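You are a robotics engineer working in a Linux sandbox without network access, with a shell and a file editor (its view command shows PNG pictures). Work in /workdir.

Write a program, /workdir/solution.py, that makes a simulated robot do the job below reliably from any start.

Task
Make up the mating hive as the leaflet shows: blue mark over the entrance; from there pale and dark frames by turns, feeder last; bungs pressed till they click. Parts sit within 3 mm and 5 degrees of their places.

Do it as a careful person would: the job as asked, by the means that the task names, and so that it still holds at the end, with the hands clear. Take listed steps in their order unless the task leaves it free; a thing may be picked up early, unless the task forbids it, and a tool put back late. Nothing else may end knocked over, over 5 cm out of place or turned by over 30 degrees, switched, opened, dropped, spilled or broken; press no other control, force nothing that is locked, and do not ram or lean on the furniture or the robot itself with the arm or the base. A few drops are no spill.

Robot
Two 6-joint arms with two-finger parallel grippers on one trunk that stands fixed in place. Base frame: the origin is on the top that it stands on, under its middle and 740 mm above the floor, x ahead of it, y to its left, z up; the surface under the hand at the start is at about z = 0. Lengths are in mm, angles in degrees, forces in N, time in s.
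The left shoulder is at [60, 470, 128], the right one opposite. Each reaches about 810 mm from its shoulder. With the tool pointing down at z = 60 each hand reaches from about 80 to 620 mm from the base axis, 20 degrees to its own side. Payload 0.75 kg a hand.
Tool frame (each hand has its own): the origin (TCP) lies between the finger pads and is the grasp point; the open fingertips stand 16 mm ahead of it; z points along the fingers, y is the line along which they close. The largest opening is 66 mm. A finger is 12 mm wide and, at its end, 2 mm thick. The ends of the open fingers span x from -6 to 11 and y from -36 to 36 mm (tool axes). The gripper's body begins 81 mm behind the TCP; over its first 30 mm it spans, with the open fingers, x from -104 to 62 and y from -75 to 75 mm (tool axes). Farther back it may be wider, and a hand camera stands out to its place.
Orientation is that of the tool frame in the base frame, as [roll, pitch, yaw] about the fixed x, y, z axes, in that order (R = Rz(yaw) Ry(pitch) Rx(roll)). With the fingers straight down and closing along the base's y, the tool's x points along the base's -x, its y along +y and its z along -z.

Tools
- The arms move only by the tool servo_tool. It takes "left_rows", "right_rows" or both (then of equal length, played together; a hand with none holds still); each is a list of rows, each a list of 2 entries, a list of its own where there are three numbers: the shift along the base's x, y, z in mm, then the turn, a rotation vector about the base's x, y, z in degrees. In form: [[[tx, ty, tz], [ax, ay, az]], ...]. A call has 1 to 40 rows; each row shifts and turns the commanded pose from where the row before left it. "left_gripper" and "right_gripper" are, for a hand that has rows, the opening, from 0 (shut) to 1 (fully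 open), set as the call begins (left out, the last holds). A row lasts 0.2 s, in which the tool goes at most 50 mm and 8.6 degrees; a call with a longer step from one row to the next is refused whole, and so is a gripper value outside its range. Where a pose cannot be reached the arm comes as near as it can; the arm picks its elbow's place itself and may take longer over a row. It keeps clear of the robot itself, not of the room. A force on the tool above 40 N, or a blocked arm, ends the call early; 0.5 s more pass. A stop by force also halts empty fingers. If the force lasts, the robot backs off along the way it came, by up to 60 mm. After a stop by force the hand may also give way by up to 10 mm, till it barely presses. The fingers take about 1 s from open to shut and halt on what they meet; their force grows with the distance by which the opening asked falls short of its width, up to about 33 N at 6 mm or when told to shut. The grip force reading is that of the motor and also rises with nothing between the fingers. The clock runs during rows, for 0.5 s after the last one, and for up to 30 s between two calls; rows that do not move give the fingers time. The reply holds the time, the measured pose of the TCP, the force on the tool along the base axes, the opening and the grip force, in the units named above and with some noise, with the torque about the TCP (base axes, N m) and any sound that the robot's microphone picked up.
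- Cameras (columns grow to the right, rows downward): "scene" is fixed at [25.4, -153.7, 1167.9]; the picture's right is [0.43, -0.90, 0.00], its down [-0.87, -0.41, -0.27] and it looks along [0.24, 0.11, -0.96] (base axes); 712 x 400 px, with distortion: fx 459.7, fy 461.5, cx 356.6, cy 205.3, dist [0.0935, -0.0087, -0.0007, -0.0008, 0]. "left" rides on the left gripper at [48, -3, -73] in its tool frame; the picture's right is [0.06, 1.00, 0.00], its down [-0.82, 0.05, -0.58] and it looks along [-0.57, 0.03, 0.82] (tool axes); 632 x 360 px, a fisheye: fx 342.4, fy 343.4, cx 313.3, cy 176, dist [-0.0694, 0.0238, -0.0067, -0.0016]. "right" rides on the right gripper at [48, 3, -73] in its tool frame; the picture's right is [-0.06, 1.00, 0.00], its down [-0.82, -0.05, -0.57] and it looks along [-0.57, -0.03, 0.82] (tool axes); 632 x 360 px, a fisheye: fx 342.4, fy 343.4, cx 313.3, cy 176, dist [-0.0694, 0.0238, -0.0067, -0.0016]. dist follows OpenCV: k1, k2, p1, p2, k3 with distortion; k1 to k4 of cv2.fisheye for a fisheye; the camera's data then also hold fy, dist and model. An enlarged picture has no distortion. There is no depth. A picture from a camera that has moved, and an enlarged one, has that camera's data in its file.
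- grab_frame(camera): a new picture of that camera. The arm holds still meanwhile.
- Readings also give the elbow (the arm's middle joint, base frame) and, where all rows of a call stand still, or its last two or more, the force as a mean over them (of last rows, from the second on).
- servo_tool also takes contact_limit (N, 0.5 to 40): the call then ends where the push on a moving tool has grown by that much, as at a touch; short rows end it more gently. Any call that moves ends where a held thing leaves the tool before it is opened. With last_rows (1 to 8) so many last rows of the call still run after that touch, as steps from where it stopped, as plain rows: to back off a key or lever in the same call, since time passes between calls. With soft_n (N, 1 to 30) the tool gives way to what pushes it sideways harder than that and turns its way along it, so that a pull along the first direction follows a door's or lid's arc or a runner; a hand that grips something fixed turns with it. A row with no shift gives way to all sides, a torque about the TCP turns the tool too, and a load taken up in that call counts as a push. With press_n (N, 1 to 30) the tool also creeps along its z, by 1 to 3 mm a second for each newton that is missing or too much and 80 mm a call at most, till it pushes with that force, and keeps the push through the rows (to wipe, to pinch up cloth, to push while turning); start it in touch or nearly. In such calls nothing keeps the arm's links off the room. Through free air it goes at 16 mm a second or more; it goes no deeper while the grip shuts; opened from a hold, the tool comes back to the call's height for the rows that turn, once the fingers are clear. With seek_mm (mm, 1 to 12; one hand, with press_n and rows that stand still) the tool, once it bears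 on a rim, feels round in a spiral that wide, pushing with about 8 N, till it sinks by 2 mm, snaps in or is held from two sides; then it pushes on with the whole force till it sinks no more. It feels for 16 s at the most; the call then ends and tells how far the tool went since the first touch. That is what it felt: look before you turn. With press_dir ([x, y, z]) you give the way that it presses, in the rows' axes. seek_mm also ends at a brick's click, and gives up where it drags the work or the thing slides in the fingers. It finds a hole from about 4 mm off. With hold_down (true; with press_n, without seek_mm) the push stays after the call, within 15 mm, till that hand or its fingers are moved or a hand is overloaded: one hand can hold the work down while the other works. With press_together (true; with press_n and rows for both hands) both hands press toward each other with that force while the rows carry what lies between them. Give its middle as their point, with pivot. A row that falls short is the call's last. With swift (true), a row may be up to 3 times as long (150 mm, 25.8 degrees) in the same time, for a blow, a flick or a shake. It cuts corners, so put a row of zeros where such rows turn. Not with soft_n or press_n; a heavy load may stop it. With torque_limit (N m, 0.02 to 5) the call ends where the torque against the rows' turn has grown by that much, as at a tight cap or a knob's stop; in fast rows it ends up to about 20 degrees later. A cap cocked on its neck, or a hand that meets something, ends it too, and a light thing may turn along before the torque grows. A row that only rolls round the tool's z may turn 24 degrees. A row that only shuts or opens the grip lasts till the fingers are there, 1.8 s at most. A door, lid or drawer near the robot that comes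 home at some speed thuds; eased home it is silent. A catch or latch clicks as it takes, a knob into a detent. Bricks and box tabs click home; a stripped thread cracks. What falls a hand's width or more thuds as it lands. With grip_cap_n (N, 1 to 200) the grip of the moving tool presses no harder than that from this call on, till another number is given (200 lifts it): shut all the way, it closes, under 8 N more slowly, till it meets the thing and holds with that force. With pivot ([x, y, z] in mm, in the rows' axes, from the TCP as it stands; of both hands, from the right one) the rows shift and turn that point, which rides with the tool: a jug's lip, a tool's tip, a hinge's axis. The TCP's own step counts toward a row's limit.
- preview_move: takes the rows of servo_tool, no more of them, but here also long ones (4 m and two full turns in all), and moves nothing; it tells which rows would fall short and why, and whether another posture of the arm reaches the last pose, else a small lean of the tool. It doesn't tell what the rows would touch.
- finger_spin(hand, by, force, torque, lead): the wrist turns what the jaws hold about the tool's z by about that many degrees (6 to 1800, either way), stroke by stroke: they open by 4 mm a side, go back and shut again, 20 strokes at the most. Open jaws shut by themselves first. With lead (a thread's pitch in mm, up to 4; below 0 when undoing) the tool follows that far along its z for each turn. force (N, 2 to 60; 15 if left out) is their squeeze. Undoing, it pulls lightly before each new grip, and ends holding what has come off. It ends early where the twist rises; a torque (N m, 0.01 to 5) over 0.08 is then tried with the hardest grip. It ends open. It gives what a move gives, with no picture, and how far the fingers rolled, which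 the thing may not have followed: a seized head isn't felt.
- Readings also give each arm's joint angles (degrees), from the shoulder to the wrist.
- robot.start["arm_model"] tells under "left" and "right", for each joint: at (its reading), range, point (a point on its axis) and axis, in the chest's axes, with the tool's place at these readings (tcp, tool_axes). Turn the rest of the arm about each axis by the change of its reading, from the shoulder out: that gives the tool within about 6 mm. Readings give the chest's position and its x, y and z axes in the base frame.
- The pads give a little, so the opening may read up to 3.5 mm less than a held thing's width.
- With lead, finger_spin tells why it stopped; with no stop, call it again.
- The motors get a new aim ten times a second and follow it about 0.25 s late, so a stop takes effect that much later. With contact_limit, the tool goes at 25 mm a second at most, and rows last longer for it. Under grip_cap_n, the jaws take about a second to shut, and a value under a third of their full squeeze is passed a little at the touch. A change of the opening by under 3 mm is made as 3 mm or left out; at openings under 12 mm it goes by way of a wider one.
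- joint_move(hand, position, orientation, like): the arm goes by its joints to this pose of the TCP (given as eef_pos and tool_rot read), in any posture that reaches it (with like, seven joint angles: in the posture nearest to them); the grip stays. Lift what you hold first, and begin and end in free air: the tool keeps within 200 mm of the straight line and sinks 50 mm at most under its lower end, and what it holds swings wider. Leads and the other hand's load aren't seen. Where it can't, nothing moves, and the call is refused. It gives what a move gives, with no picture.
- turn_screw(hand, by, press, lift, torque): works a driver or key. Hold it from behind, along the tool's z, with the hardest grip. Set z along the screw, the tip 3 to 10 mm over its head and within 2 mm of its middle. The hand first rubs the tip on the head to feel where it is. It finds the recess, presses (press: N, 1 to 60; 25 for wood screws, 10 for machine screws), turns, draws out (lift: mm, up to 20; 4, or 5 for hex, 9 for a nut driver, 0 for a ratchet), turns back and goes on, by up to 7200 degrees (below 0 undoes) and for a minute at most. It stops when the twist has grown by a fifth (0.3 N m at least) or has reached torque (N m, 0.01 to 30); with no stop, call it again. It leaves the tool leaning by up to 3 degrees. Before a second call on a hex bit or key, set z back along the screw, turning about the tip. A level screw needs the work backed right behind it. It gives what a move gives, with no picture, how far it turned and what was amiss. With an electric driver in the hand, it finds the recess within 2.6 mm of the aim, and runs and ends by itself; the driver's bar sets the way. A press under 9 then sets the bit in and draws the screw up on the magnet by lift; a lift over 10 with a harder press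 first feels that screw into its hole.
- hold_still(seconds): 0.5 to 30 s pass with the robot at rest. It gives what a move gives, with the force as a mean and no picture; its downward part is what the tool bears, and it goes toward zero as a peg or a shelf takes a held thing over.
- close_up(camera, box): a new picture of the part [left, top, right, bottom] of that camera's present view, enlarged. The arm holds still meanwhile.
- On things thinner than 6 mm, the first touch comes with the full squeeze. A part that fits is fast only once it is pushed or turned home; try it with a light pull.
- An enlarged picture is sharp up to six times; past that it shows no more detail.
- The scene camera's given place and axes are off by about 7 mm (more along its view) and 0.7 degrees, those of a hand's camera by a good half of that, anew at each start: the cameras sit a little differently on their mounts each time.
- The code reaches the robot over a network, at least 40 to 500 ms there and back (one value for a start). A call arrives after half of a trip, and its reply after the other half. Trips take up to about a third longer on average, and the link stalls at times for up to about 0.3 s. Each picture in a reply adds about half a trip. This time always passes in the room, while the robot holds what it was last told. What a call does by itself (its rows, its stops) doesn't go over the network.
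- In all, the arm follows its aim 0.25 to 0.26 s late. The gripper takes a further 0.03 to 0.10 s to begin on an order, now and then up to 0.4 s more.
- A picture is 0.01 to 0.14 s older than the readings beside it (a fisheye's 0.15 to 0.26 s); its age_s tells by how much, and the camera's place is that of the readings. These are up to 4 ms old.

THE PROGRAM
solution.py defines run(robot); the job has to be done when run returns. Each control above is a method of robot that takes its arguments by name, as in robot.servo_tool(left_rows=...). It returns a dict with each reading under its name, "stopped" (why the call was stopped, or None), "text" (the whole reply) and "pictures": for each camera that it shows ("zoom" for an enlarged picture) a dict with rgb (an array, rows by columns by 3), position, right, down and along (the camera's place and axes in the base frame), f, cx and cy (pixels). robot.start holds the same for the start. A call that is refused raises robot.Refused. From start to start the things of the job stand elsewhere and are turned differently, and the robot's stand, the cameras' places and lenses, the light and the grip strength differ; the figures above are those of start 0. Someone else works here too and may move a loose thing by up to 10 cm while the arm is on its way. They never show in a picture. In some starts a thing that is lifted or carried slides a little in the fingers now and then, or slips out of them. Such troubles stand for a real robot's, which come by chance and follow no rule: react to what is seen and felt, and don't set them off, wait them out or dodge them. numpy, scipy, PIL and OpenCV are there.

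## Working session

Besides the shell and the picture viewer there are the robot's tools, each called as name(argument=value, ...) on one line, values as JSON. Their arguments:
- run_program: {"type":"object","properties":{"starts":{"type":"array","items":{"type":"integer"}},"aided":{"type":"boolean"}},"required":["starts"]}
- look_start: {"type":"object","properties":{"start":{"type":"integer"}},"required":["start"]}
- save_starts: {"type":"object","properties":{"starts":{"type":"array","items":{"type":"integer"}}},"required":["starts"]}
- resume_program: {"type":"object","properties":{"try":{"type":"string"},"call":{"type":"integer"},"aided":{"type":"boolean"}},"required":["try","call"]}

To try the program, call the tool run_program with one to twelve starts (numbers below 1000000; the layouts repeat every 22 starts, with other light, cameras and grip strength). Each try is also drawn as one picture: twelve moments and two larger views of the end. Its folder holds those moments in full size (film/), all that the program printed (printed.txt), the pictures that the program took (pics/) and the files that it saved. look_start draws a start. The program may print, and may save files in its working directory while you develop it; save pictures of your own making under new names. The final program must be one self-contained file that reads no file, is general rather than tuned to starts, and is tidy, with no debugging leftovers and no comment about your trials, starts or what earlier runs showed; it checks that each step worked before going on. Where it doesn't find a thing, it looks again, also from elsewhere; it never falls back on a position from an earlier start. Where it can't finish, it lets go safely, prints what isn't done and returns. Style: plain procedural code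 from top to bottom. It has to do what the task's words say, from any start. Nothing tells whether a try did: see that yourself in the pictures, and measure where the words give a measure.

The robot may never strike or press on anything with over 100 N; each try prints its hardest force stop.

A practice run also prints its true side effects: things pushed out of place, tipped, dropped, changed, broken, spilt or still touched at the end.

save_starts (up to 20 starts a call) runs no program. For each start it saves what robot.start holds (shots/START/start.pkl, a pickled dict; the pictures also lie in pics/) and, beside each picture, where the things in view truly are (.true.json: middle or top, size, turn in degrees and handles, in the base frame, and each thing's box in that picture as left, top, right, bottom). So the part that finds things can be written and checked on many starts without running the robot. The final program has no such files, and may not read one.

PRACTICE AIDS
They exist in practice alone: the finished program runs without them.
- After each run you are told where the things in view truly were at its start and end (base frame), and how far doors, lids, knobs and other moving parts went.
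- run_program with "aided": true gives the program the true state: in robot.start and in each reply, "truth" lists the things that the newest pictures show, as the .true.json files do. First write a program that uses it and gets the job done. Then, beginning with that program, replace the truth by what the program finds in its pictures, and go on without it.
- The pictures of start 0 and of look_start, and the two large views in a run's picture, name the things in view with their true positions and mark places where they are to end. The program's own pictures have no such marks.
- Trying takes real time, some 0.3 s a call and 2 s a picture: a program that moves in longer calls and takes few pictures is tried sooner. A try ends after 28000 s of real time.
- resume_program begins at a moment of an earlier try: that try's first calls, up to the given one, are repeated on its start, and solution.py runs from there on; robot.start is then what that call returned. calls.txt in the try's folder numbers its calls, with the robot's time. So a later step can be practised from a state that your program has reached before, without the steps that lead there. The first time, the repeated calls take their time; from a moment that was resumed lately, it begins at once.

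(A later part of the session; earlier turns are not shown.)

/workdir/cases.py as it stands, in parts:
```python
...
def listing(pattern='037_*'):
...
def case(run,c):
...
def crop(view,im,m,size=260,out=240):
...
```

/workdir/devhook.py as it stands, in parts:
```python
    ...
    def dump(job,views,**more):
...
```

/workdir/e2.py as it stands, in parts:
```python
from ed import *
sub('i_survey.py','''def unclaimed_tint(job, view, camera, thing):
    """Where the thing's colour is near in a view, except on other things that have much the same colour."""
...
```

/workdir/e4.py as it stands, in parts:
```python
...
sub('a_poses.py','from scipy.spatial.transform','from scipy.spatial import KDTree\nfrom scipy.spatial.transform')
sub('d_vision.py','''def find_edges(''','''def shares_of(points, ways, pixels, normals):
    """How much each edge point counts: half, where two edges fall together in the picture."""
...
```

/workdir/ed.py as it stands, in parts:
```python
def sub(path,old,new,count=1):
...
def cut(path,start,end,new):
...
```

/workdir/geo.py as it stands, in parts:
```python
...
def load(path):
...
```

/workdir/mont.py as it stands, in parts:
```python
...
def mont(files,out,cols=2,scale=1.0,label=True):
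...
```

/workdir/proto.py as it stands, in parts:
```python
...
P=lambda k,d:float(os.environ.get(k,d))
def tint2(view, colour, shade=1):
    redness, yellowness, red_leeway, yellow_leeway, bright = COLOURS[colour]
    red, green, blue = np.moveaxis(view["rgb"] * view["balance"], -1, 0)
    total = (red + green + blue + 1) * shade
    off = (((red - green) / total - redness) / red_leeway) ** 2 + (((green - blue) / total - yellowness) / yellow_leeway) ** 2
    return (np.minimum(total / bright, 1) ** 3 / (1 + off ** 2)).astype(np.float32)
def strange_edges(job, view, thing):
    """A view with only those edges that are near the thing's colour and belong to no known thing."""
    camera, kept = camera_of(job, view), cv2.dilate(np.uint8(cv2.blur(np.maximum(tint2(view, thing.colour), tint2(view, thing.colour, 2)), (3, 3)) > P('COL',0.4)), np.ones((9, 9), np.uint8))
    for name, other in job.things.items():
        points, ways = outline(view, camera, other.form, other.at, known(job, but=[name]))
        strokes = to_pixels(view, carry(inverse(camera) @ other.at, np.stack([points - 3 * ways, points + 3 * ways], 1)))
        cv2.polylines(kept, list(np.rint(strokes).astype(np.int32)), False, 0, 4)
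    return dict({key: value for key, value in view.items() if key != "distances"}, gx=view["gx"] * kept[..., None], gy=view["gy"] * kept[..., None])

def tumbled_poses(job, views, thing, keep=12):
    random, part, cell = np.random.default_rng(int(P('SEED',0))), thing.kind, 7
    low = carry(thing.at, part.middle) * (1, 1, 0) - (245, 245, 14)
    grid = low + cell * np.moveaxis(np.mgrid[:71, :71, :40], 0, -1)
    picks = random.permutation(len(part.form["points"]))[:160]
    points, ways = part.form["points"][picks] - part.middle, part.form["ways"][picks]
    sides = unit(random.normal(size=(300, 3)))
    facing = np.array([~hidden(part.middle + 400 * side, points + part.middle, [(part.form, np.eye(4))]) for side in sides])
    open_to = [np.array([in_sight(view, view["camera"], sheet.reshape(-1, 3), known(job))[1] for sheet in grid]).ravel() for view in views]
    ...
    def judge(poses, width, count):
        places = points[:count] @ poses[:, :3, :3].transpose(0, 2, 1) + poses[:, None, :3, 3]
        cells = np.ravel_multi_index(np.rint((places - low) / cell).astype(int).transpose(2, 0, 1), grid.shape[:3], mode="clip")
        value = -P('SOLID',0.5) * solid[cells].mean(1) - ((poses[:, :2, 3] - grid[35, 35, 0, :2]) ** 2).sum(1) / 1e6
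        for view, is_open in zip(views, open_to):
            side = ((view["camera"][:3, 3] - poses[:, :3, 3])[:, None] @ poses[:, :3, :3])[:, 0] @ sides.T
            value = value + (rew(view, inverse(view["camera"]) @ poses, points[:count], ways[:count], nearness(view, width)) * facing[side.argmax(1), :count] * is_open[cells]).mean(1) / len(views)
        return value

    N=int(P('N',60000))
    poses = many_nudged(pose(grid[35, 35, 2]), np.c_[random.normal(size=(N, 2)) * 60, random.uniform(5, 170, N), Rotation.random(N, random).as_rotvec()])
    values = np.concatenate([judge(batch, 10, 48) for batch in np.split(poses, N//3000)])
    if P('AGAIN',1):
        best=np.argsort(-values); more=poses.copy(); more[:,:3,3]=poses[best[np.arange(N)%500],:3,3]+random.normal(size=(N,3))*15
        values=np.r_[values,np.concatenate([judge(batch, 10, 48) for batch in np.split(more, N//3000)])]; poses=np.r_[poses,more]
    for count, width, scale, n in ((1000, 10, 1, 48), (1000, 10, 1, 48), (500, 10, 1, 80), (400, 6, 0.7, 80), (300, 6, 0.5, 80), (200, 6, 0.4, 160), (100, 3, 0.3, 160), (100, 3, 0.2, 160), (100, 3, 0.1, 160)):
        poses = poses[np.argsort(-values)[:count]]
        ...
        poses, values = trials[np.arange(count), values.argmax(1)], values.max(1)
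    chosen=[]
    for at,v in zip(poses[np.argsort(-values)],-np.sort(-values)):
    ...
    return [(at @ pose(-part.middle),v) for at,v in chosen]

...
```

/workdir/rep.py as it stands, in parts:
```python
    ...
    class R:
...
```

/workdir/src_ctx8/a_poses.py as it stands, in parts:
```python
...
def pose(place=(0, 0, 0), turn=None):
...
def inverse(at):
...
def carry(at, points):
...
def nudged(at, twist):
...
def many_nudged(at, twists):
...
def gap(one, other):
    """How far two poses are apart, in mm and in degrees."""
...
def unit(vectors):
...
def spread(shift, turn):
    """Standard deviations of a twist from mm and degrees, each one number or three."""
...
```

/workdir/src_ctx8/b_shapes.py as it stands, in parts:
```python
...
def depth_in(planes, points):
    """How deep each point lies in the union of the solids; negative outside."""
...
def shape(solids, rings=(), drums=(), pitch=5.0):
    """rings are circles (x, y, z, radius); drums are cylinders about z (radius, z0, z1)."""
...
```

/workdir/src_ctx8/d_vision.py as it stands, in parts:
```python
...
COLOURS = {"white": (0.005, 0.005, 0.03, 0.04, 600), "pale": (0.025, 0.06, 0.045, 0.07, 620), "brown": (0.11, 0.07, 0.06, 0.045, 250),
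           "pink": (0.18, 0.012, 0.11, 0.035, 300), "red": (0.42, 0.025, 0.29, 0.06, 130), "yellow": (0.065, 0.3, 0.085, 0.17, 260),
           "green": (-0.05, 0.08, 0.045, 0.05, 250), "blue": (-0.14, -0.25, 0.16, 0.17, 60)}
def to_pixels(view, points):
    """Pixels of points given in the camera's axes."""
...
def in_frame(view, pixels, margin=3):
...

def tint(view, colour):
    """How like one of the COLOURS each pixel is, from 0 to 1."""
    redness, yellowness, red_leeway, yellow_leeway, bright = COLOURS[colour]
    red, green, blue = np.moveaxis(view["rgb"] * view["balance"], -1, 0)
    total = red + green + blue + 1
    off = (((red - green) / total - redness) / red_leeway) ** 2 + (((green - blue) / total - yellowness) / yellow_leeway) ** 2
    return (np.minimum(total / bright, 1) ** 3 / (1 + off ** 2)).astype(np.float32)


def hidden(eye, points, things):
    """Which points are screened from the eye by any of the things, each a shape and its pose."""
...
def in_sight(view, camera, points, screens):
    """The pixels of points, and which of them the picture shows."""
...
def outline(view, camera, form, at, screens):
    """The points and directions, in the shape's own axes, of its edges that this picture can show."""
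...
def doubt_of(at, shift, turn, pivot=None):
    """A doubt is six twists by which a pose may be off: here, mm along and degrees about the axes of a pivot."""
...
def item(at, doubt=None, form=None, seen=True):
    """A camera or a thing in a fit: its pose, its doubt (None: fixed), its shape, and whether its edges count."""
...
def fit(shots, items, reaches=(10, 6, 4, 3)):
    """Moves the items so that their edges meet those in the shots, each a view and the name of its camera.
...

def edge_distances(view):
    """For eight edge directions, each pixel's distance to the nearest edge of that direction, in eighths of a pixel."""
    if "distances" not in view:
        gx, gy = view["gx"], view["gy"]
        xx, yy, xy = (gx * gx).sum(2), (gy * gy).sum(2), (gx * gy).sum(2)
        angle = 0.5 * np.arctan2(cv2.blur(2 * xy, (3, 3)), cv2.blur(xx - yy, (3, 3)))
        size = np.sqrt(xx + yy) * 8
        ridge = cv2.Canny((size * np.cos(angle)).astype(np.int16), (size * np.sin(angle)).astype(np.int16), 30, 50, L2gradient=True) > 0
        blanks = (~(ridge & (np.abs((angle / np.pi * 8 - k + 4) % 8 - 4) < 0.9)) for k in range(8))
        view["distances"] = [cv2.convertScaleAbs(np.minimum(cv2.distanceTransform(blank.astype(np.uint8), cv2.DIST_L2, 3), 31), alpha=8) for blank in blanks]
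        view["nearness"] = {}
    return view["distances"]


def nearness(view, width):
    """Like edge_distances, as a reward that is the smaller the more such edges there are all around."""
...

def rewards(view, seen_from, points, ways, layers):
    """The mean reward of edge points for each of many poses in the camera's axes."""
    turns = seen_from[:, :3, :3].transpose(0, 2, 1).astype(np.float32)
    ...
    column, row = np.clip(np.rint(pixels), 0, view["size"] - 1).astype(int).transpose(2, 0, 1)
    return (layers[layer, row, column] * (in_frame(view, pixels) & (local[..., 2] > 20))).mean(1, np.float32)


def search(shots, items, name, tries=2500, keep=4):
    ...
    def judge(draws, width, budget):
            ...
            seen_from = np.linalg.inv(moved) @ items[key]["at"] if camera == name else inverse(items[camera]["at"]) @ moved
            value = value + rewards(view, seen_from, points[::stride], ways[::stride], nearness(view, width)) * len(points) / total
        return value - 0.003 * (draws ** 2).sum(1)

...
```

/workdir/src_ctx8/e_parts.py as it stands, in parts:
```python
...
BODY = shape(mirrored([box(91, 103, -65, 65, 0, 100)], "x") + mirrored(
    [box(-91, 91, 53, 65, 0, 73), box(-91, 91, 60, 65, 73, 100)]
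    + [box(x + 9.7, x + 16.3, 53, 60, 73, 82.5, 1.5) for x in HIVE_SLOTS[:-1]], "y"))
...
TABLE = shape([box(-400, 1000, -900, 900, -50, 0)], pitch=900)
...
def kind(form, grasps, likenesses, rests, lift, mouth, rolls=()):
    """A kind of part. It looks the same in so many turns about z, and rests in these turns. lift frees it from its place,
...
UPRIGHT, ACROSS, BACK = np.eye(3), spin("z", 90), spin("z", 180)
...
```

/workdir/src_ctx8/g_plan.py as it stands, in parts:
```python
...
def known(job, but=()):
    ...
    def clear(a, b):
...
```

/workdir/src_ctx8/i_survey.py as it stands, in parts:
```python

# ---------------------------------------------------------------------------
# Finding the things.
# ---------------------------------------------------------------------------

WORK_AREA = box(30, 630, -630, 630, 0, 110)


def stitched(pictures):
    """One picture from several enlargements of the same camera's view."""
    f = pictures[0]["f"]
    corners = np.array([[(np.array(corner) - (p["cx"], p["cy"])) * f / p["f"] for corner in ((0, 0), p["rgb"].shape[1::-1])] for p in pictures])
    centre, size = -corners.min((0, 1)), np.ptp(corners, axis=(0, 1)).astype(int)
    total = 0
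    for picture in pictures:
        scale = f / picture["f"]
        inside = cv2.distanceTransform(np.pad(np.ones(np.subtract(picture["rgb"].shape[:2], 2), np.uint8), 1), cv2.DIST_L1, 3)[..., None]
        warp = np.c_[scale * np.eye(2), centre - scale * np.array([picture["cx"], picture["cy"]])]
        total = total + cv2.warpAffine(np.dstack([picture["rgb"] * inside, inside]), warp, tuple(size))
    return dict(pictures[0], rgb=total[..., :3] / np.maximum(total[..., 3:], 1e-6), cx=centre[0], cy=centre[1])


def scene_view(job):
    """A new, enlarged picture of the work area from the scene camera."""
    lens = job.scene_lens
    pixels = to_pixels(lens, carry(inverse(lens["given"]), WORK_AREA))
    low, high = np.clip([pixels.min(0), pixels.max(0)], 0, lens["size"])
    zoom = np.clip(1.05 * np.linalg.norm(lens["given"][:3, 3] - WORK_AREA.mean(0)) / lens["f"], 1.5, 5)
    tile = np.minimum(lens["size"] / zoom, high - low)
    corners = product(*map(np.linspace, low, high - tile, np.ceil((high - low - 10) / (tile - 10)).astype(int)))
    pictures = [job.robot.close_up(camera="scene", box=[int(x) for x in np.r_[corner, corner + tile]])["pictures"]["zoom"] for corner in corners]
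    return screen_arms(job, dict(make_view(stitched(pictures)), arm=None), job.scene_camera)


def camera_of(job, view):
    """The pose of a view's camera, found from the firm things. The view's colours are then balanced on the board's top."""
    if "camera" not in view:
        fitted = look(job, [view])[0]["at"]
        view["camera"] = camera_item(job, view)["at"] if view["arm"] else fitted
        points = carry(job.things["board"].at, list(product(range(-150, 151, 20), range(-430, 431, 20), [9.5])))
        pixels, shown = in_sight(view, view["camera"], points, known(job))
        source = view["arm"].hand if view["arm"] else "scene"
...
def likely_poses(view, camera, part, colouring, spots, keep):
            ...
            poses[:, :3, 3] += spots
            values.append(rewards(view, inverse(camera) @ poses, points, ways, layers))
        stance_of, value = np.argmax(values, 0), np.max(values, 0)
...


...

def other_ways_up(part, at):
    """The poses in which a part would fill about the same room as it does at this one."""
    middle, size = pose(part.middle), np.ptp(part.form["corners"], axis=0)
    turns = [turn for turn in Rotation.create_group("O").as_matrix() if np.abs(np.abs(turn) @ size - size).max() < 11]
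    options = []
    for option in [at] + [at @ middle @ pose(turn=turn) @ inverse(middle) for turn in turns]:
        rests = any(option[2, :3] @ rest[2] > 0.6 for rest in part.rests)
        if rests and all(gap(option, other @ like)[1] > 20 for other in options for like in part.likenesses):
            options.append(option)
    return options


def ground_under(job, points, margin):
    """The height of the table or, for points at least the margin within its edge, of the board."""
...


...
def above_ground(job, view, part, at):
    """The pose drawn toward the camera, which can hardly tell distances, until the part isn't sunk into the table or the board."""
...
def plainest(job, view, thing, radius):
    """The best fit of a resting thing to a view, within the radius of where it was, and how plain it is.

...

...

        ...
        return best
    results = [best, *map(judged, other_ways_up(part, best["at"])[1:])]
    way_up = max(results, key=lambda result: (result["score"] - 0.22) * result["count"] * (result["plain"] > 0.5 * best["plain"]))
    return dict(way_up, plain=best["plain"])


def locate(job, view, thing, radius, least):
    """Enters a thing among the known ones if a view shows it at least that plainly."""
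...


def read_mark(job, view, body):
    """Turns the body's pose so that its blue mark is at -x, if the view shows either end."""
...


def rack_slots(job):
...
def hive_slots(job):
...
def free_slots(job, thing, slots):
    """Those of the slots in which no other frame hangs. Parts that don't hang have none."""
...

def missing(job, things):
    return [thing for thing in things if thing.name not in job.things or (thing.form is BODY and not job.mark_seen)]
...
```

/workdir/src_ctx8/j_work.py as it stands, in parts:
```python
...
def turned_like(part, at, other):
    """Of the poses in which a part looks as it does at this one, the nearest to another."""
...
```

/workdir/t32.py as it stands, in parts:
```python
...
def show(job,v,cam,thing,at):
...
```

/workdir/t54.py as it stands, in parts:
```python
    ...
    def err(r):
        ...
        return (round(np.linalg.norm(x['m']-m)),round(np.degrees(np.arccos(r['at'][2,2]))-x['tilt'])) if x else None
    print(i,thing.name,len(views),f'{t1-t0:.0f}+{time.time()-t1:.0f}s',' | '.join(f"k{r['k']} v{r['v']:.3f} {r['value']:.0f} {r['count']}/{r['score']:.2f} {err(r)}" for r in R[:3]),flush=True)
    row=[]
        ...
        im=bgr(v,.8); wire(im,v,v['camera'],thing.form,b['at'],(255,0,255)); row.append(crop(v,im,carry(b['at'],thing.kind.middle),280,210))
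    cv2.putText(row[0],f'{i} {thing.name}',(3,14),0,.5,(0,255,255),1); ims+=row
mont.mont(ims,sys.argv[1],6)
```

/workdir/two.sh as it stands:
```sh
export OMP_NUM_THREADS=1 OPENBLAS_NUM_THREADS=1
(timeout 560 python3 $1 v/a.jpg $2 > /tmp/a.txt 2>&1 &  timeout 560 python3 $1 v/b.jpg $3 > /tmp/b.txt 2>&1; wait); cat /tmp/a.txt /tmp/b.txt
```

```bash
cd /workdir; python3 - <<'EOF'
s=open('proto.py').read()
s=s.replace('''def tint2(''','''def edge_distances(view):
    if "distances" not in view:
        gx, gy = view["gx"], view["gy"]
        xx, yy, xy = (gx * gx).sum(2), (gy * gy).sum(2), (gx * gy).sum(2)
        angle = 0.5 * np.arctan2(cv2.blur(2 * xy, (3, 3)), cv2.blur(xx - yy, (3, 3)))
        size = np.sqrt(xx + yy) * 8
        ridge = cv2.Canny((size * np.cos(angle)).astype(np.int16), (size * np.sin(angle)).astype(np.int16), 30, 50, L2gradient=True) > 0
        view["distances"], view["nearness"] = [], {}
        for k in range(8):
            _, pieces, sizes, _ = cv2.connectedComponentsWithStats(np.uint8(ridge & (np.abs((angle / np.pi * 8 - k + 4) % 8 - 4) < 0.9)))
            blank = (pieces == 0) | (np.hypot(sizes[:, 2], sizes[:, 3]) < view.get("shortest", 0))[pieces]
            view["distances"].append(cv2.convertScaleAbs(np.minimum(cv2.distanceTransform(np.uint8(blank), cv2.DIST_L2, 3), 31), alpha=8))
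    return view["distances"]
hive.edge_distances=edge_distances
def tint2(''')
s=s.replace('''gx=view["gx"] * kept''','''shortest=P('SHORT',16), gx=view["gx"] * kept''')
a=s.index("    for count, width, scale, n in (");b=s.index("    chosen=[]")
s=s[:a]+'''    for count, width, scale, n in ((1000, 10, 1, 48), (1000, 10, 1, 48), (1000, 6, 0.7, 48), (600, 6, 0.6, 80), (400, 6, 0.5, 80), (300, 6, 0.5, 80), (300, 6, 0.4, 160), (200, 6, 0.4, 160), (100, 3, 0.3, 160), (100, 3, 0.2, 160), (100, 3, 0.1, 160)):
        poses = poses[np.argsort(-values)[:count]]
        hinges = random.integers(len(points), size=20)
        swings = [nudged(pose(point), np.r_[20 * random.normal() * way, random.normal() * way]) @ pose(-point) for point, way in zip(points[hinges], ways[hinges])]
        trials = poses[:, None] @ np.r_[many_nudged(np.eye(4), random.normal(size=(30, 6)) * spread(12, 15) * scale * np.linspace(0, 1.3, 30)[:, None]), swings]
        values = np.concatenate([judge(batch.reshape(-1, 4, 4), width, n) for batch in np.split(trials, count // 50)]).reshape(count, -1)
        poses, values = trials[np.arange(count), values.argmax(1)], values.max(1)
'''+s[b:]
open('proto.py','w').write(s)
s=open('t54.py').read()
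s=s.replace("for r in R[:3])","for r in R[:2])")
s=s.replace("    row=[]\n","""    f=f'v/ref{i}.pkl'
    if not os.path.exists(f) or pickle.load(open(f,'rb'))['value']<b['value']: pickle.dump({k:b[k] for k in('at','value','score')},open(f,'wb'))
    row=[]
""")
open('t54.py','w').write(s)
EOF
bash two.sh t54.py "2 4 5 13 14 15 16 17 18 19" "26 27 28 29 30 31 32 41 42"
```

```text
2 feeder 5 25+1s k0 v0.136 242 663/0.58 (2, 0) | k2 v0.110 240 663/0.58 (2, 0)
4 dark frame 2 3 16+0s k4 v0.162 160 499/0.57 (2, 0) | k1 v0.191 86 478/0.39 (18, 131)
5 dark frame 3 4 20+0s k4 v0.134 109 483/0.43 (188, 0) | k9 v0.112 33 511/0.27 (179, -4)
13 feeder 5 25+1s k0 v0.150 198 637/0.52 (1, 0) | k7 v0.098 191 641/0.52 (1, 0)
14 dark frame 1 5 23+0s k3 v0.135 181 552/0.54 (1, -1) | k2 v0.139 48 740/0.28 (27, 52)
15 dark frame 2 5 24+1s k0 v0.119 28 962/0.23 (126, 94) | k2 v0.111 12 870/0.22 (144, 37)
16 dark frame 3 3 15+0s k7 v0.143 1 573/0.21 (80, 89) | k1 v0.158 1 437/0.20 (54, 0)
17 pale frame 1 5 23+1s k9 v0.095 7 781/0.21 (188, -8) | k1 v0.108 5 862/0.21 (163, -51)
18 pale frame 2 5 22+1s k0 v0.131 139 582/0.49 (3, 0) | k1 v0.122 135 588/0.49 (3, 0)
19 pale frame 3 3 13+0s k0 v0.251 190 478/0.66 (1, 1) | k2 v0.227 187 477/0.66 (1, 1)
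26 feeder 5 24+0s k0 v0.098 163 529/0.53 (1, -1) | k2 v0.082 162 530/0.53 (1, 0)
27 dark frame 1 5 24+1s k0 v0.135 48 597/0.30 (14, 23) | k5 v0.121 28 611/0.26 (12, 27)
28 dark frame 2 5 24+1s k0 v0.161 191 645/0.56 (1, 0) | k3 v0.127 186 645/0.56 (1, 0)
29 dark frame 3 5 25+1s k0 v0.151 196 620/0.58 (1, 0) | k2 v0.136 84 676/0.36 (8, -7)
30 pale frame 1 5 23+1s k0 v0.147 269 777/0.59 (1, 0) | k9 v0.131 267 779/0.59 (1, 0)
31 pale frame 2 5 23+0s k0 v0.186 296 922/0.55 (37, -2) | k3 v0.180 169 901/0.40 (36, 5)
32 pale frame 3 3 15+0s k0 v0.176 179 561/0.55 (1, 1) | k4 v0.164 87 568/0.38 (138, 132)
41 dark frame 2 5 24+1s k5 v0.109 30 671/0.25 (187, 9) | k3 v0.109 24 604/0.24 (210, 35)
42 dark frame 3 3 15+0s k0 v0.123 13 416/0.24 (90, 29) | k7 v0.108 4 453/0.21 (47, 78)
```

```bash
cd /workdir; cat > t55.py <<'EOF'
from proto import *
import sys,mont
L=listing(); ims=[]; 
for i in map(int,sys.argv[1:]):
    job,views,thing,T=case(*L[i]); drop=carry(thing.at,thing.kind.middle)
    print(i,L[i][0],thing.name,drop.round(),[(x['m'].round().tolist(),x['tilt'],x['yaw']) for x in T])
    m=min(T,key=lambda x:np.linalg.norm((x['m']-drop)[:2]))['m'] if T else drop*(1,1,.3)
    row=[]
    for v in views:
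        e=np.min(edge_distances(strange_edges(job,v,thing)),0)==0; im=bgr(v,.8); im[e]=(255,0,255)
        row+=[crop(v,im,m,260,256)]
    cv2.putText(row[0],f'{i} {thing.name}',(3,14),0,.5,(0,255,255),1)
    ims+=row+[row[0]*0]*(5-len(row))
mont.mont(ims,'v/a.jpg',5)
EOF
timeout 300 python3 t55.py 27 41 5
```

```text
27 037_start63 dark frame 1 [ 253. -110.  195.] [([224.0, -97.0, 64.0], 79, -5.0)]
41 037_start79 dark frame 2 [ 362. -153.  206.] [([443.0, -127.0, 64.0], 79, -12.0)]
5 037_start47 dark frame 3 [450. -99. 198.] [([451.0, -213.0, 64.0], 79, -90.0)]
```

View /workdir/v/a.jpg

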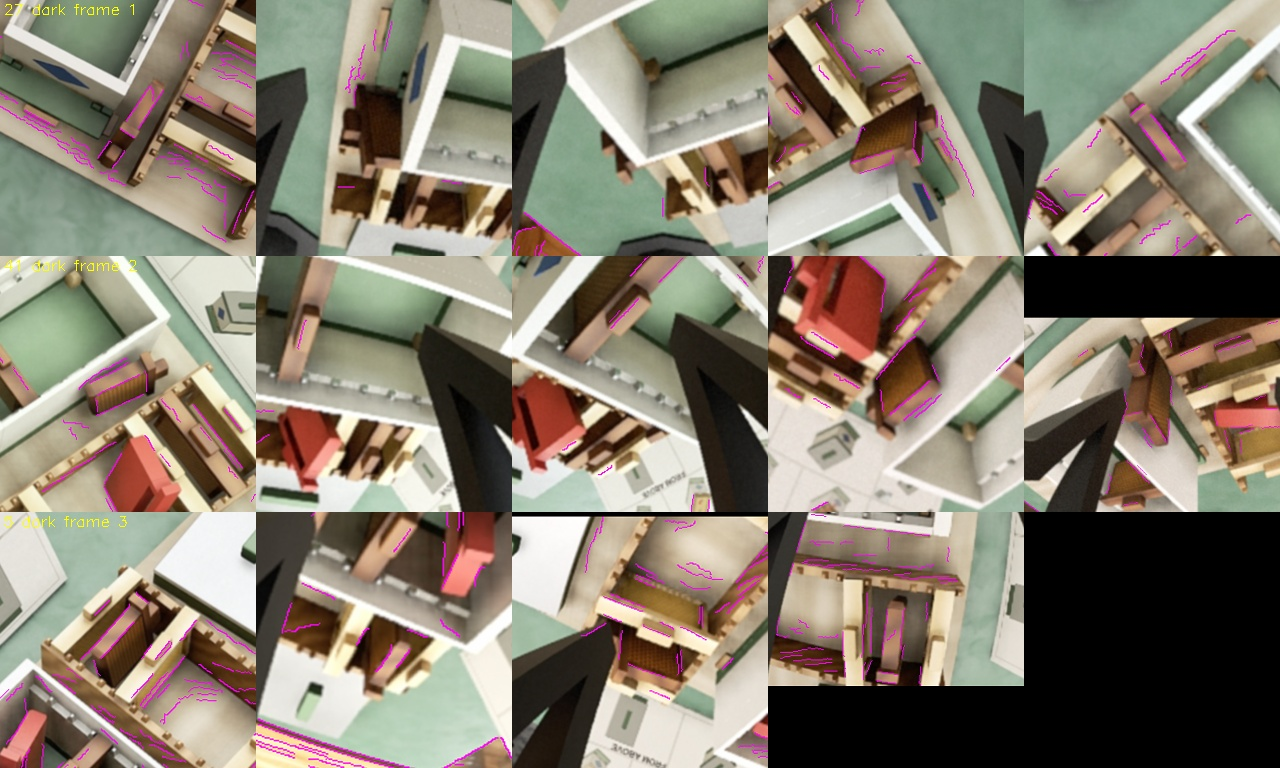

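```bash
cd /workdir; python3 - <<'EOF'
s=open('proto.py').read()
a=s.index("def edge_distances");b=s.index("def tint2(")
s=s[:a]+'''def edge_layers(view):
    """For each of eight directions, the pixels that lie on an edge of about that direction."""
    gx, gy = view["gx"], view["gy"]
    xx, yy, xy = (gx * gx).sum(2), (gy * gy).sum(2), (gx * gy).sum(2)
    angle = 0.5 * np.arctan2(cv2.blur(2 * xy, (3, 3)), cv2.blur(xx - yy, (3, 3)))
    size = np.sqrt(xx + yy) * 8
    ridge = cv2.Canny((size * np.cos(angle)).astype(np.int16), (size * np.sin(angle)).astype(np.int16), 30, 50, L2gradient=True) > 0
    return [ridge & (np.abs((angle / np.pi * 8 - k + 4) % 8 - 4) < 0.9) for k in range(8)]
def with_edges(view, layers):
    view["distances"] = [cv2.convertScaleAbs(np.minimum(cv2.distanceTransform(np.uint8(~layer), cv2.DIST_L2, 3), 31), alpha=8) for layer in layers]
    view["nearness"] = {}
    return view
'''+s[b:]
a=s.index("def strange_edges");b=s.index("def tumbled_poses(")
s=s[:a]+'''def strange_edges(job, view, thing):
    """A view with only those long edges that are near the thing's colour and belong to no known thing."""
    camera, layers = camera_of(job, view), edge_layers(view)
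    coloured = cv2.blur(np.max([tint2(view, thing.colour, shade) for shade in (1, 2, 3)[:int(P('SH',3))]], 0), (3, 3)) > P('COL',0.4)
    strokes = []
    for name, other in job.things.items():
        points, ways = outline(view, camera, other.form, other.at, known(job, but=[name]))
        strokes += list(to_pixels(view, carry(inverse(camera) @ other.at, np.stack([points - 3 * ways, points + 3 * ways], 1))))
    across, down = np.diff(strokes, axis=1)[:, 0].T
    for k, layer in enumerate(layers):
        kept = cv2.dilate(np.uint8(coloured), np.ones((9, 9), np.uint8))
        cv2.polylines(kept, list(np.int32(np.rint(strokes))[np.abs((np.arctan2(down, across) / np.pi * 8 - k) % 8 - 4) < 1.5]), False, 0, int(P('TH',5)))
        _, pieces, sizes, _ = cv2.connectedComponentsWithStats(np.uint8(layer))
        layer &= (kept > 0) & (np.hypot(sizes[:, 2], sizes[:, 3]) > P('SHORT',12))[pieces]
    return with_edges(dict(view), layers)

'''+s[b:]
s=s.replace("-P('SOLID',0.5) * solid[cells].mean(1)","-P('SOLID',0.5) * solid[cells].mean(1) - 0.1*solid[np.ravel_multi_index(np.rint((poses[:,:3,3] - low) / cell).astype(int).T, grid.shape[:3], mode='clip')]")
s=s.replace("    N=int(P('N'","    global JUDGE; JUDGE=judge\n    N=int(P('N'")
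open('proto.py','w').write(s)
s=open('t54.py').read()
s=s.replace("    row=[]\n","""    ref=pickle.load(open(f,'rb'))
    if ref['value']>b['value']+20: print('     MISSED ref',round(ref['value']),round(ref['score'],2),err(ref),[JUDGE((ref['at']@pose(thing.kind.middle))[None],w,160)[0].round(3) for w in(10,6,3)],'top',[JUDGE((C[0][0]@pose(thing.kind.middle))[None],w,160)[0].round(3) for w in(10,6,3)])
    row=[]
""")
open('t54.py','w').write(s)
EOF
bash two.sh t54.py "2 4 5 13 14 15 16 17 18 19" "26 27 28 29 30 31 32 41 42"
```

```text
2 feeder 5 25+0s k0 v0.241 243 663/0.58 (2, 0) | k1 v0.181 238 662/0.58 (2, 0)
4 dark frame 2 3 15+0s k2 v0.205 165 498/0.57 (2, 0) | k0 v0.227 83 482/0.39 (18, 131)
5 dark frame 3 4 20+1s k0 v0.183 136 596/0.44 (2, 1) | k1 v0.171 109 481/0.43 (188, 0)
13 feeder 5 24+0s k0 v0.232 199 637/0.52 (1, 0) | k4 v0.147 190 637/0.52 (1, 0)
14 dark frame 1 5 25+0s k1 v0.149 181 554/0.54 (1, -1) | k4 v0.126 177 553/0.54 (1, -1)
15 dark frame 2 5 25+0s k0 v0.166 179 710/0.47 (1, 0) | k7 v0.124 176 715/0.47 (1, 0)
16 dark frame 3 3 15+0s k5 v0.152 77 318/0.47 (1, 0) | k0 v0.170 20 286/0.28 (11, 25)
17 pale frame 1 5 23+1s k10 v0.108 47 678/0.28 (12, -1) | k4 v0.117 38 649/0.27 (29, -64)
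18 pale frame 2 5 22+1s k0 v0.149 141 581/0.50 (3, 0) | k2 v0.123 7 625/0.21 (103, 77)
19 pale frame 3 3 14+0s k0 v0.273 191 478/0.66 (1, 1) | k1 v0.235 184 479/0.66 (1, 1)
26 feeder 5 25+0s k0 v0.139 164 530/0.53 (1, 0)
27 dark frame 1 5 25+1s k0 v0.164 171 687/0.49 (1, 0) | k1 v0.161 49 596/0.30 (14, 23)
28 dark frame 2 5 24+1s k0 v0.226 191 644/0.56 (1, 0) | k2 v0.168 188 645/0.56 (1, 0)
29 dark frame 3 5 24+1s k0 v0.216 196 620/0.58 (1, 0) | k8 v0.147 156 522/0.56 (1, 0)
30 pale frame 1 5 24+1s k0 v0.203 268 777/0.59 (1, 0) | k9 v0.139 267 783/0.59 (1, 0)
31 pale frame 2 5 23+0s k1 v0.205 295 920/0.56 (37, -2) | k3 v0.193 178 928/0.42 (37, 0)
32 pale frame 3 3 15+0s k0 v0.223 179 561/0.55 (1, 1) | k7 v0.180 166 505/0.55 (38, -3)
41 dark frame 2 5 25+1s k7 v0.103 140 500/0.48 (1, 0) | k9 v0.100 34 669/0.26 (229, 34)
42 dark frame 3 3 15+0s k1 v0.151 103 497/0.42 (2, -1) | k0 v0.157 97 331/0.50 (1, 0)
```

```bash
cd /workdir; cat ed.py | head -30; cat build.py; cat > /tmp/e1.py <<'EOF'
from ed import *
sub('d_vision.py','''def tint(view, colour):
    """How like one of the COLOURS each pixel is, from 0 to 1."""''','''def tint(view, colour, shade=1):
    """How like one of the COLOURS each pixel is, from 0 to 1. Shade makes a colour so many times dimmer and deeper."""''')
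sub('d_vision.py',"    total = red + green + blue + 1\n","    total = (red + green + blue + 1) * shade\n")
s=open('src/d_vision.py').read()
a=s.index("def edge_distances");b=s.index("def rewards(")
s=s[:a]+'''def edge_layers(view):
    """For each of eight directions, which pixels lie on an edge that faces about that way."""
    gx, gy = view["gx"], view["gy"]
    xx, yy, xy = (gx * gx).sum(2), (gy * gy).sum(2), (gx * gy).sum(2)
    angle = 0.5 * np.arctan2(cv2.blur(2 * xy, (3, 3)), cv2.blur(xx - yy, (3, 3)))
    size = np.sqrt(xx + yy) * 8
    ridge = cv2.Canny((size * np.cos(angle)).astype(np.int16), (size * np.sin(angle)).astype(np.int16), 30, 50, L2gradient=True) > 0
    return [ridge & (np.abs((angle / np.pi * 8 - k + 4) % 8 - 4) < 0.9) for k in range(8)]


def edge_distances(layers):
    """For each layer, each pixel's distance to its nearest edge, in eighths of a pixel."""
    return [cv2.convertScaleAbs(np.minimum(cv2.distanceTransform(np.uint8(~layer), cv2.DIST_L2, 3), 31), alpha=8) for layer in layers]


def nearness(view, width):
    """For each layer, a reward for being within about that many pixels of an edge; the smaller, the more edges there are all around."""
    if "distances" not in view:
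        view["distances"], view["nearness"] = edge_distances(edge_layers(view)), {}
    if width not in view["nearness"]:
        bell = np.exp(-0.5 * (np.arange(256, dtype=np.float32) / 8 / width) ** 2)
        view["nearness"][width] = layers = np.empty((8, *view["distances"][0].shape), np.float16)
        for layer, distance in zip(layers, view["distances"]):
            layer[:] = bell[distance] - 0.7 * cv2.blur(bell[distance], (12 * width + 9,) * 2)
    return view["nearness"][width]


'''+s[b:]
s=s.replace('"""The mean reward of edge points for each of many poses','"""The reward of each edge point for each of many poses')
s=s.replace("    return (layers[layer, row, column] * (in_frame(view, pixels) & (local[..., 2] > 20))).mean(1, np.float32)","    return np.float32(layers[layer, row, column]) * (in_frame(view, pixels) & (local[..., 2] > 20))")
s=s.replace("nearness(view, width)) * len(points) / total","nearness(view, width)).mean(1) * len(points) / total")
open('src/d_vision.py','w').write(s)
sub('i_survey.py',"values.append(rewards(view, inverse(camera) @ poses, points, ways, layers))","values.append(rewards(view, inverse(camera) @ poses, points, ways, layers).mean(1))")
EOF
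PYTHONPATH=/workdir python3 /tmp/e1.py; grep -n "rewards(\|edge_distances" src/*.py; for s in 54 79 63; do grep -E "PLAN.*none" runs/037_start$s/log.txt | awk '{print $3,$4,$5,$6}' | sort -k2,3 -u | tr '\n' ';'; echo; done
```

```text
def sub(path,old,new,count=1):
    path='/workdir/src/'+path if '/' not in path else path
    s=open(path).read(); assert old in s,(path,old[:60]); open(path,'w').write(s.replace(old,new,count))
def cut(path,start,end,new):
    path='/workdir/src/'+path if '/' not in path else path
    s=open(path).read(); a=s.index(start); b=s.index(end,a+1) if end else len(s); open(path,'w').write(s[:a]+new+s[b:])
import glob,sys
def build(out='hive.py',extra=()):
    s=''.join(open(f).read() for f in sorted(glob.glob('/workdir/src/*.py')))
    for f in extra: s+='\n\n'+open(f).read()
    open('/workdir/'+out,'w').write(s)
if __name__=='__main__':
    build('hive.py')
    if len(sys.argv)>1: build('solution.py',[a for a in sys.argv[1:] if a!='-'])
src/d_vision.py:224:def edge_distances(layers):
src/d_vision.py:232:        view["distances"], view["nearness"] = edge_distances(edge_layers(view)), {}
src/d_vision.py:241:def rewards(view, seen_from, points, ways, layers):
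src/d_vision.py:271:            value = value + rewards(view, seen_from, points[::stride], ways[::stride], nearness(view, width)).mean(1) * len(points) / total
src/i_survey.py:98:            values.append(rewards(view, inverse(camera) @ poses, points, ways, layers).mean(1))
c433] PLAN175 dark frame;c433] PLAN176 dark frame;c433] PLAN177 dark frame;c433] PLAN178 dark frame;c456] PLAN188 dark frame;c456] PLAN189 dark frame;c456] PLAN190 dark frame;c456] PLAN191 dark frame;c478] PLAN202 dark frame;c478] PLAN203 dark frame;c478] PLAN204 dark frame;c478] PLAN205 dark frame;c500] PLAN216 dark frame;c500] PLAN217 dark frame;c500] PLAN218 dark frame;c500] PLAN219 dark frame;c92] PLAN34 entrance block;c92] PLAN35 entrance block;c92] PLAN36 entrance block;c92] PLAN37 entrance block;c97] PLAN40 entrance block;c97] PLAN41 entrance block;c97] PLAN42 entrance block;c97] PLAN43 entrance block;c115] PLAN51 entrance block;c115] PLAN52 entrance block;c115] PLAN53 entrance block;c115] PLAN54 entrance block;c137] PLAN62 entrance block;c137] PLAN63 entrance block;c137] PLAN64 entrance block;c137] PLAN65 entrance block;PLAN294 dark frame 2;PLAN474 pale frame 1;PLAN720 yellow bung none;
c498] PLAN159 dark frame;c498] PLAN160 dark frame;c498] PLAN161 dark frame;c498] PLAN162 dark frame;PLAN303 pale frame 1;PLAN606 red bung none;
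c395] PLAN106 feeder none;c395] PLAN107 feeder none;c395] PLAN108 feeder none;c395] PLAN109 feeder none;c400] PLAN112 feeder none;c400] PLAN113 feeder none;c400] PLAN114 feeder none;c400] PLAN115 feeder none;c416] PLAN120 feeder none;c416] PLAN121 feeder none;c416] PLAN122 feeder none;c416] PLAN123 feeder none;c432] PLAN128 feeder none;c432] PLAN129 feeder none;c432] PLAN130 feeder none;c432] PLAN131 feeder none;PLAN560 pale frame 2;PLAN717 roof none ;
```

```bash
cd /workdir; cat > /tmp/e2.py <<'EOF'
from ed import *
s=open('src/i_survey.py').read()
a=s.index("def missing(job")
tail=s[a:]; open('src/i_survey.py','w').write(s[:a].rstrip('\n')+'\n')
new='''

# ---------------------------------------------------------------------------
# Finding a part that has fallen, and may stand or lean any way up.
# ---------------------------------------------------------------------------

def strange_edges(job, view, thing):
    """A copy of a view with only those longer edges that are near the thing's colour and belong to no known thing."""
    camera, layers, strokes = camera_of(job, view), edge_layers(view), [np.zeros((0, 2, 2))]
    coloured = cv2.blur(np.max([tint(view, thing.colour, shade) for shade in (1, 2, 3)], 0), (3, 3)) > 0.4
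    for name, other in job.things.items():
        points, ways = outline(view, camera, other.form, other.at, known(job, but=[name]))
        strokes.append(to_pixels(view, carry(inverse(camera) @ other.at, np.stack([points - 3 * ways, points + 3 * ways], 1))))
    strokes = np.concatenate(strokes)
    across, down = (strokes[:, 1] - strokes[:, 0]).T
    for k, layer in enumerate(layers):
        kept, alike = cv2.dilate(np.uint8(coloured), np.ones((9, 9), np.uint8)), np.abs((np.arctan2(down, across) / np.pi * 8 - k) % 8 - 4) < 1.5
        cv2.polylines(kept, list(np.rint(strokes[alike]).astype(np.int32)), False, 0, 5)
        _, pieces, sizes, _ = cv2.connectedComponentsWithStats(np.uint8(layer))
        layer &= (kept > 0) & (np.hypot(sizes[:, 2], sizes[:, 3]) > 12)[pieces]
    return dict(view, distances=edge_distances(layers), nearness={})


def evidence_for(job, views, thing, spot, random):
    """What poses of a thing about a spot are judged by: the strange edges, which cells of the room are filled and
    which each view shows, and some of the thing's edge points (from its middle) with the sides from which they show."""
    form, middle = thing.form, thing.kind.middle
    picks, sides = random.permutation(len(form["points"]))[:160], unit(random.normal(size=(300, 3)))
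    grid = spot + np.moveaxis(np.mgrid[-245:246:7, -245:246:7, -14:260:7], 0, -1)
    sheets, solids = grid.reshape(len(grid), -1, 3), known(job) + [(TABLE, np.eye(4))]
    return SimpleNamespace(
        views=[strange_edges(job, view, thing) for view in views], spot=spot, grid=grid, sides=sides,
        filled=np.ravel([np.max([depth_in(solid["planes"], carry(inverse(at), sheet)) for solid, at in solids], 0) > 2 for sheet in sheets]),
        shown=[np.ravel([in_sight(view, view["camera"], sheet, known(job))[1] for sheet in sheets]) for view in views],
        points=form["points"][picks] - middle, ways=form["ways"][picks],
        facing=np.array([~hidden(middle + 400 * side, form["points"][picks], [(form, np.eye(4))]) for side in sides]))


def merits_of(evidence, poses, width, count):
    """How well, in each pose of its middle, that many of the thing's edge points meet the evidence to within that many pixels."""
    points, ways, merits = evidence.points[:count], evidence.ways[:count], []
    for batch in np.array_split(poses, len(poses) // 2500 + 1):
        turns, middles = batch[:, :3, :3], batch[:, None, :3, 3]
        places = np.r_[np.zeros((1, 3)), points] @ turns.transpose(0, 2, 1) + middles - evidence.grid[0, 0, 0]
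        cells = np.ravel_multi_index(np.rint(places / 7).astype(int).transpose(2, 0, 1), evidence.grid.shape[:3], mode="clip")
        filled = evidence.filled[cells]
        merit = -0.1 * filled[:, 0] - 0.5 * filled.mean(1) - ((middles - evidence.spot)[:, 0, :2] ** 2).sum(1) / 1e6
        for view, shown in zip(evidence.views, evidence.shown):
            side = (((view["camera"][:3, 3] - middles) @ turns)[:, 0] @ evidence.sides.T).argmax(1)
            reward = rewards(view, inverse(view["camera"]) @ batch, points, ways, nearness(view, width))
            merit += (reward * evidence.facing[side, :count] * shown[cells[:, 1:]]).mean(1) / len(evidence.views)
        merits.append(merit)
    return np.concatenate(merits)


def fallen_poses(job, views, thing):
    """The likeliest poses of a thing below where it was last. Of many random ones the best are kept, and are
    bettered by ever smaller nudges and by swings about their own edges."""
    random, spot = np.random.default_rng(len(thing.false_places) + len(views)), carry(thing.at, thing.kind.middle) * (1, 1, 0)
    evidence, count = evidence_for(job, views, thing, spot, random), 60000
    poses = many_nudged(pose(spot), np.c_[random.normal(0, 60, (count, 2)), random.uniform(5, 170, count), Rotation.random(count, random).as_rotvec()])
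    poses = poses[np.argsort(-merits_of(evidence, poses, 10, 48))]
    poses[500:, :3, 3] = random.normal(poses[np.arange(500, count) % 500, :3, 3], 15)
    merits = merits_of(evidence, poses, 10, 48)
    for scale in (1, 1, 0.8, 0.6, 0.5, 0.5, 0.4, 0.4, 0.3, 0.2, 0.1):
        moves = list(many_nudged(np.eye(4), random.normal(size=(30, 6)) * spread(12, 15) * scale * np.linspace(0, 1.3, 30)[:, None]))
        for hinge in random.integers(len(evidence.points), size=20):
            swing = np.outer(random.normal(0, (20, 1)), evidence.ways[hinge]).ravel()
            moves.append(nudged(pose(evidence.points[hinge]), swing) @ pose(-evidence.points[hinge]))
        trials = poses[np.argsort(-merits)[:int(100 + 1000 * scale ** 2)], None] @ np.array(moves)
        merits = merits_of(evidence, trials.reshape(-1, 4, 4), 10 if scale == 1 else 6 if scale > 0.3 else 3, int(50 / scale)).reshape(len(trials), -1)
        poses, merits = trials[np.arange(len(trials)), merits.argmax(1)], merits.max(1)
    chosen = []
    for at in poses[np.argsort(-merits)]:
        if len(chosen) < 20 and all(sum(gap(at, turned_like(thing.kind, other, at))) > 15 for other in chosen):
            chosen.append(at)
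    return [at @ pose(-thing.kind.middle) for at in chosen]


def locate_fallen(job, views, thing):
    """Enters a fallen thing among the known ones, if it fits all these views well in some pose."""
    part, shots = thing.kind, [(view, number) for number, view in enumerate(views)]
    items = {number: item(camera_of(job, view)) for view, number in shots}
    items.update({name: item(other.at, None, other.form, False) for name, other in job.things.items()})

    def judged(guess):
        items[thing.name] = result = item(guess, doubt_of(guess, 4, 5, pose(carry(guess, part.middle))), thing.form)
        fit(shots, items, (8, 5, 3, 2))
        middle = carry(result["at"], [part.middle])
        trust = 0.85 ** sum(np.linalg.norm(middle - place) < 20 for place in thing.false_places)
        trust *= all(depth_in(form["planes"], carry(inverse(at), middle)) < 1 for form, at in known(job))
        return dict(result, score=trust * result["score"], worth=(trust * result["score"] - 0.25) * result["count"])

    guesses = fallen_poses(job, views, thing) + free_slots(job, thing, rack_slots(job) + hive_slots(job))
    best = max(map(judged, guesses), key=lambda result: result["worth"])
    best = max(map(judged, other_ways_up(part, best["at"])), key=lambda result: result["worth"])
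    if best["score"] > 0.38 and best["count"] > 0.7 * len(thing.form["points"]):
        enter(job, views, thing, best["at"])
        thing.lies_askew = True


# ---------------------------------------------------------------------------
# Searching.
# ---------------------------------------------------------------------------

'''+tail
open('src/i_tumble.py','w').write(new)
cut('i_survey.py','def other_ways_up','def ground_under','''def other_ways_up(part, at):
    """This pose and the others in which a part would fill about the same room."""
    middle, size, options = pose(part.middle), np.ptp(part.form["corners"], axis=0), [at]
    for turn in Rotation.create_group("O").as_matrix():
        option = at @ middle @ pose(turn=turn) @ inverse(middle)
        if np.abs(np.abs(turn) @ size - size).max() < 11 and all(gap(option, other @ like)[1] > 20 for other in options for like in part.likenesses):
            options.append(option)
    return options


''')
sub('i_survey.py','''    results = [best, *map(judged, other_ways_up(part, best["at"])[1:])]
''','''    results = [best] + [judged(at) for at in other_ways_up(part, best["at"])[1:] if any(at[2, :3] @ rest[2] > 0.6 for rest in part.rests)]
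''')
cut('i_survey.py','def locate(job','def read_mark','''def enter(job, views, thing, at):
    """Enters a thing among the known ones. The body stays the way round that it was, unless the views show its mark."""
    turned_round = thing.form is BODY and thing.at is not None and gap(at, thing.at)[1] > 90
    thing.at, job.things[thing.name] = at @ pose(turn=BACK if turned_round else UPRIGHT), thing
    for view in views if thing.form is BODY else ():
        read_mark(job, view, thing)


def locate(job, view, thing, radius, least):
    """Enters a thing among the known ones if a view shows it at least that plainly."""
    best = plainest(job, view, thing, radius)
    if best["plain"] >= least:
        enter(job, [view], thing, above_ground(job, view, thing.kind, best["at"]))
    return best["plain"] >= least


''')
EOF
PYTHONPATH=/workdir python3 /tmp/e2.py; python3 build.py; cat > t54.py <<'EOF'
from cases import *
import sys,mont,time,os,resource
L=listing(os.environ.get('PAT','037_*')); ims=[]; R=[]
old=hive.fit
def f(shots,items,reaches=(10,6,4,3)):
    v=old(shots,items,reaches)
    if reaches==(8,5,3,2): R.append(dict(items[thing.name]))
    return v
hive.fit=f
for i in map(int,sys.argv[2:]):
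    job,views,thing,T=case(*L[i]); t0=time.time(); R.clear(); thing.false_places=[np.zeros(3)]*int(os.environ.get('SEED',0))
    locate_fallen(job,views,thing); ok=thing.name in job.things
    def err(at):
        m=carry(at,thing.kind.middle); x=min(T,key=lambda x:np.linalg.norm(x['m']-m),default=None)
        return (round(np.linalg.norm(x['m']-m)),round(np.degrees(np.arccos(at[2,2]))-x['tilt'])) if x else None
    R.sort(key=lambda r:-(r['score']-.25)*r['count']); b=R[0]
    o=next((r for r in R if sum(gap(r['at']@pose(thing.kind.middle),turned_like(thing.kind,b['at'],r['at'])@pose(thing.kind.middle)))>25),b)
    print(i,thing.name,len(views),f'{time.time()-t0:.0f}s',ok and err(thing.at),' | '.join(f"{r['count']}/{r['score']:.2f} {err(r['at'])}" for r in (b,o)),flush=True)
    if ok: pickle.dump(thing.at,open(f"v/found{L[i][0][:3]}_{i}.pkl",'wb'))
print('MB',resource.getrusage(resource.RUSAGE_SELF).ru_maxrss//1000)
EOF
bash two.sh t54.py "0 1 2 3 4 5 9 10 11 12 14 16 18 20 21 22 23" "24 25 27 33 34 35 36 37 38 40 41 42 46 47 48 49"
```

```text
0 entrance block 5 20s (1, -1) 836/0.68 (1, 0) | 752/0.64 (1, -180)
1 body 5 20s (1, 0) 2976/0.60 (1, 0) | 2976/0.60 (1, 0)
2 feeder 5 22s (2, 0) 663/0.58 (2, 0) | 607/0.26 (4, 28)
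3 dark frame 1 5 23s False 730/0.23 (439, 148) | 619/0.18 (428, 132)
4 dark frame 2 3 14s (2, 0) 522/0.57 (2, 0) | 484/0.39 (18, 131)
5 dark frame 3 4 18s (2, 1) 596/0.45 (2, 1) | 479/0.43 (188, 0)
9 inner cover 5 20s (3, 0) 1770/0.59 (3, 0) | 1756/0.52 (3, 0)
10 roof 3 13s (2, -1) 810/0.60 (2, -1) | 562/0.72 (21, 121)
11 entrance block 5 19s (1, -4) 824/0.63 (1, -4) | 753/0.62 (1, -176)
12 body 5 20s (1, 0) 2907/0.53 (1, 0) | 2907/0.53 (1, 0)
14 dark frame 1 5 20s (1, -1) 556/0.54 (1, -1) | 579/0.37 (9, 17)
16 dark frame 3 3 13s (1, 0) 321/0.47 (1, 0) | 381/0.24 (42, 2)
18 pale frame 2 5 20s (3, 0) 580/0.49 (3, 0) | 547/0.38 (61, 62)
20 inner cover 5 19s (2, 1) 1492/0.70 (2, 1) | 1477/0.61 (2, 1)
21 yellow bung 5 19s (1, -6) 460/0.55 (1, -6) | 242/0.33 (6, -171)
22 red bung 5 19s (3, 1) 176/0.68 (3, 1) | 362/0.41 (9, 178)
23 roof 5 19s (5, -3) 427/0.61 (5, -3) | 901/0.38 (8, -116)
MB 411
24 entrance block 5 20s (1, 2) 820/0.70 (1, 2) | 842/0.60 (1, 25)
25 body 5 20s (1, 0) 2616/0.59 (1, 0) | 2616/0.59 (1, 0)
27 dark frame 1 5 21s (1, 0) 685/0.49 (1, 0) | 520/0.30 (14, 23)
33 inner cover 3 13s (1, 0) 1366/0.77 (1, 0) | 1366/0.64 (1, 0)
34 yellow bung 5 22s False 248/0.19 (202, 48) | 238/0.17 (201, 134)
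35 red bung 5 20s (2, 1) 300/0.63 (2, 1) | 494/0.36 (5, 177)
36 roof 3 13s (1, -1) 760/0.69 (1, -1) | 443/0.80 (21, 164)
37 entrance block 5 20s (1, -1) 772/0.67 (1, -1) | 827/0.55 (1, 165)
38 body 5 21s (2, 0) 2826/0.53 (2, 0) | 2826/0.53 (2, 0)
40 dark frame 1 5 21s False 583/0.26 (365, 104) | 219/0.18 (273, 6)
41 dark frame 2 5 21s (115, 0) 848/0.44 (115, 0) | 501/0.48 (1, 0)
42 dark frame 3 3 14s (1, 0) 496/0.44 (1, 0) | 331/0.50 (1, 0)
46 inner cover 3 12s (2, 0) 1393/0.76 (2, 0) | 1392/0.65 (2, 0)
47 yellow bung 5 20s False 253/0.16 (166, -155) | 300/0.18 (250, -132)
48 red bung 5 19s (1, 0) 390/0.44 (1, 0) | 403/0.30 (5, -15)
49 roof 3 12s (1, -1) 817/0.53 (1, -1) | 414/0.46 (16, 107)
MB 410
```

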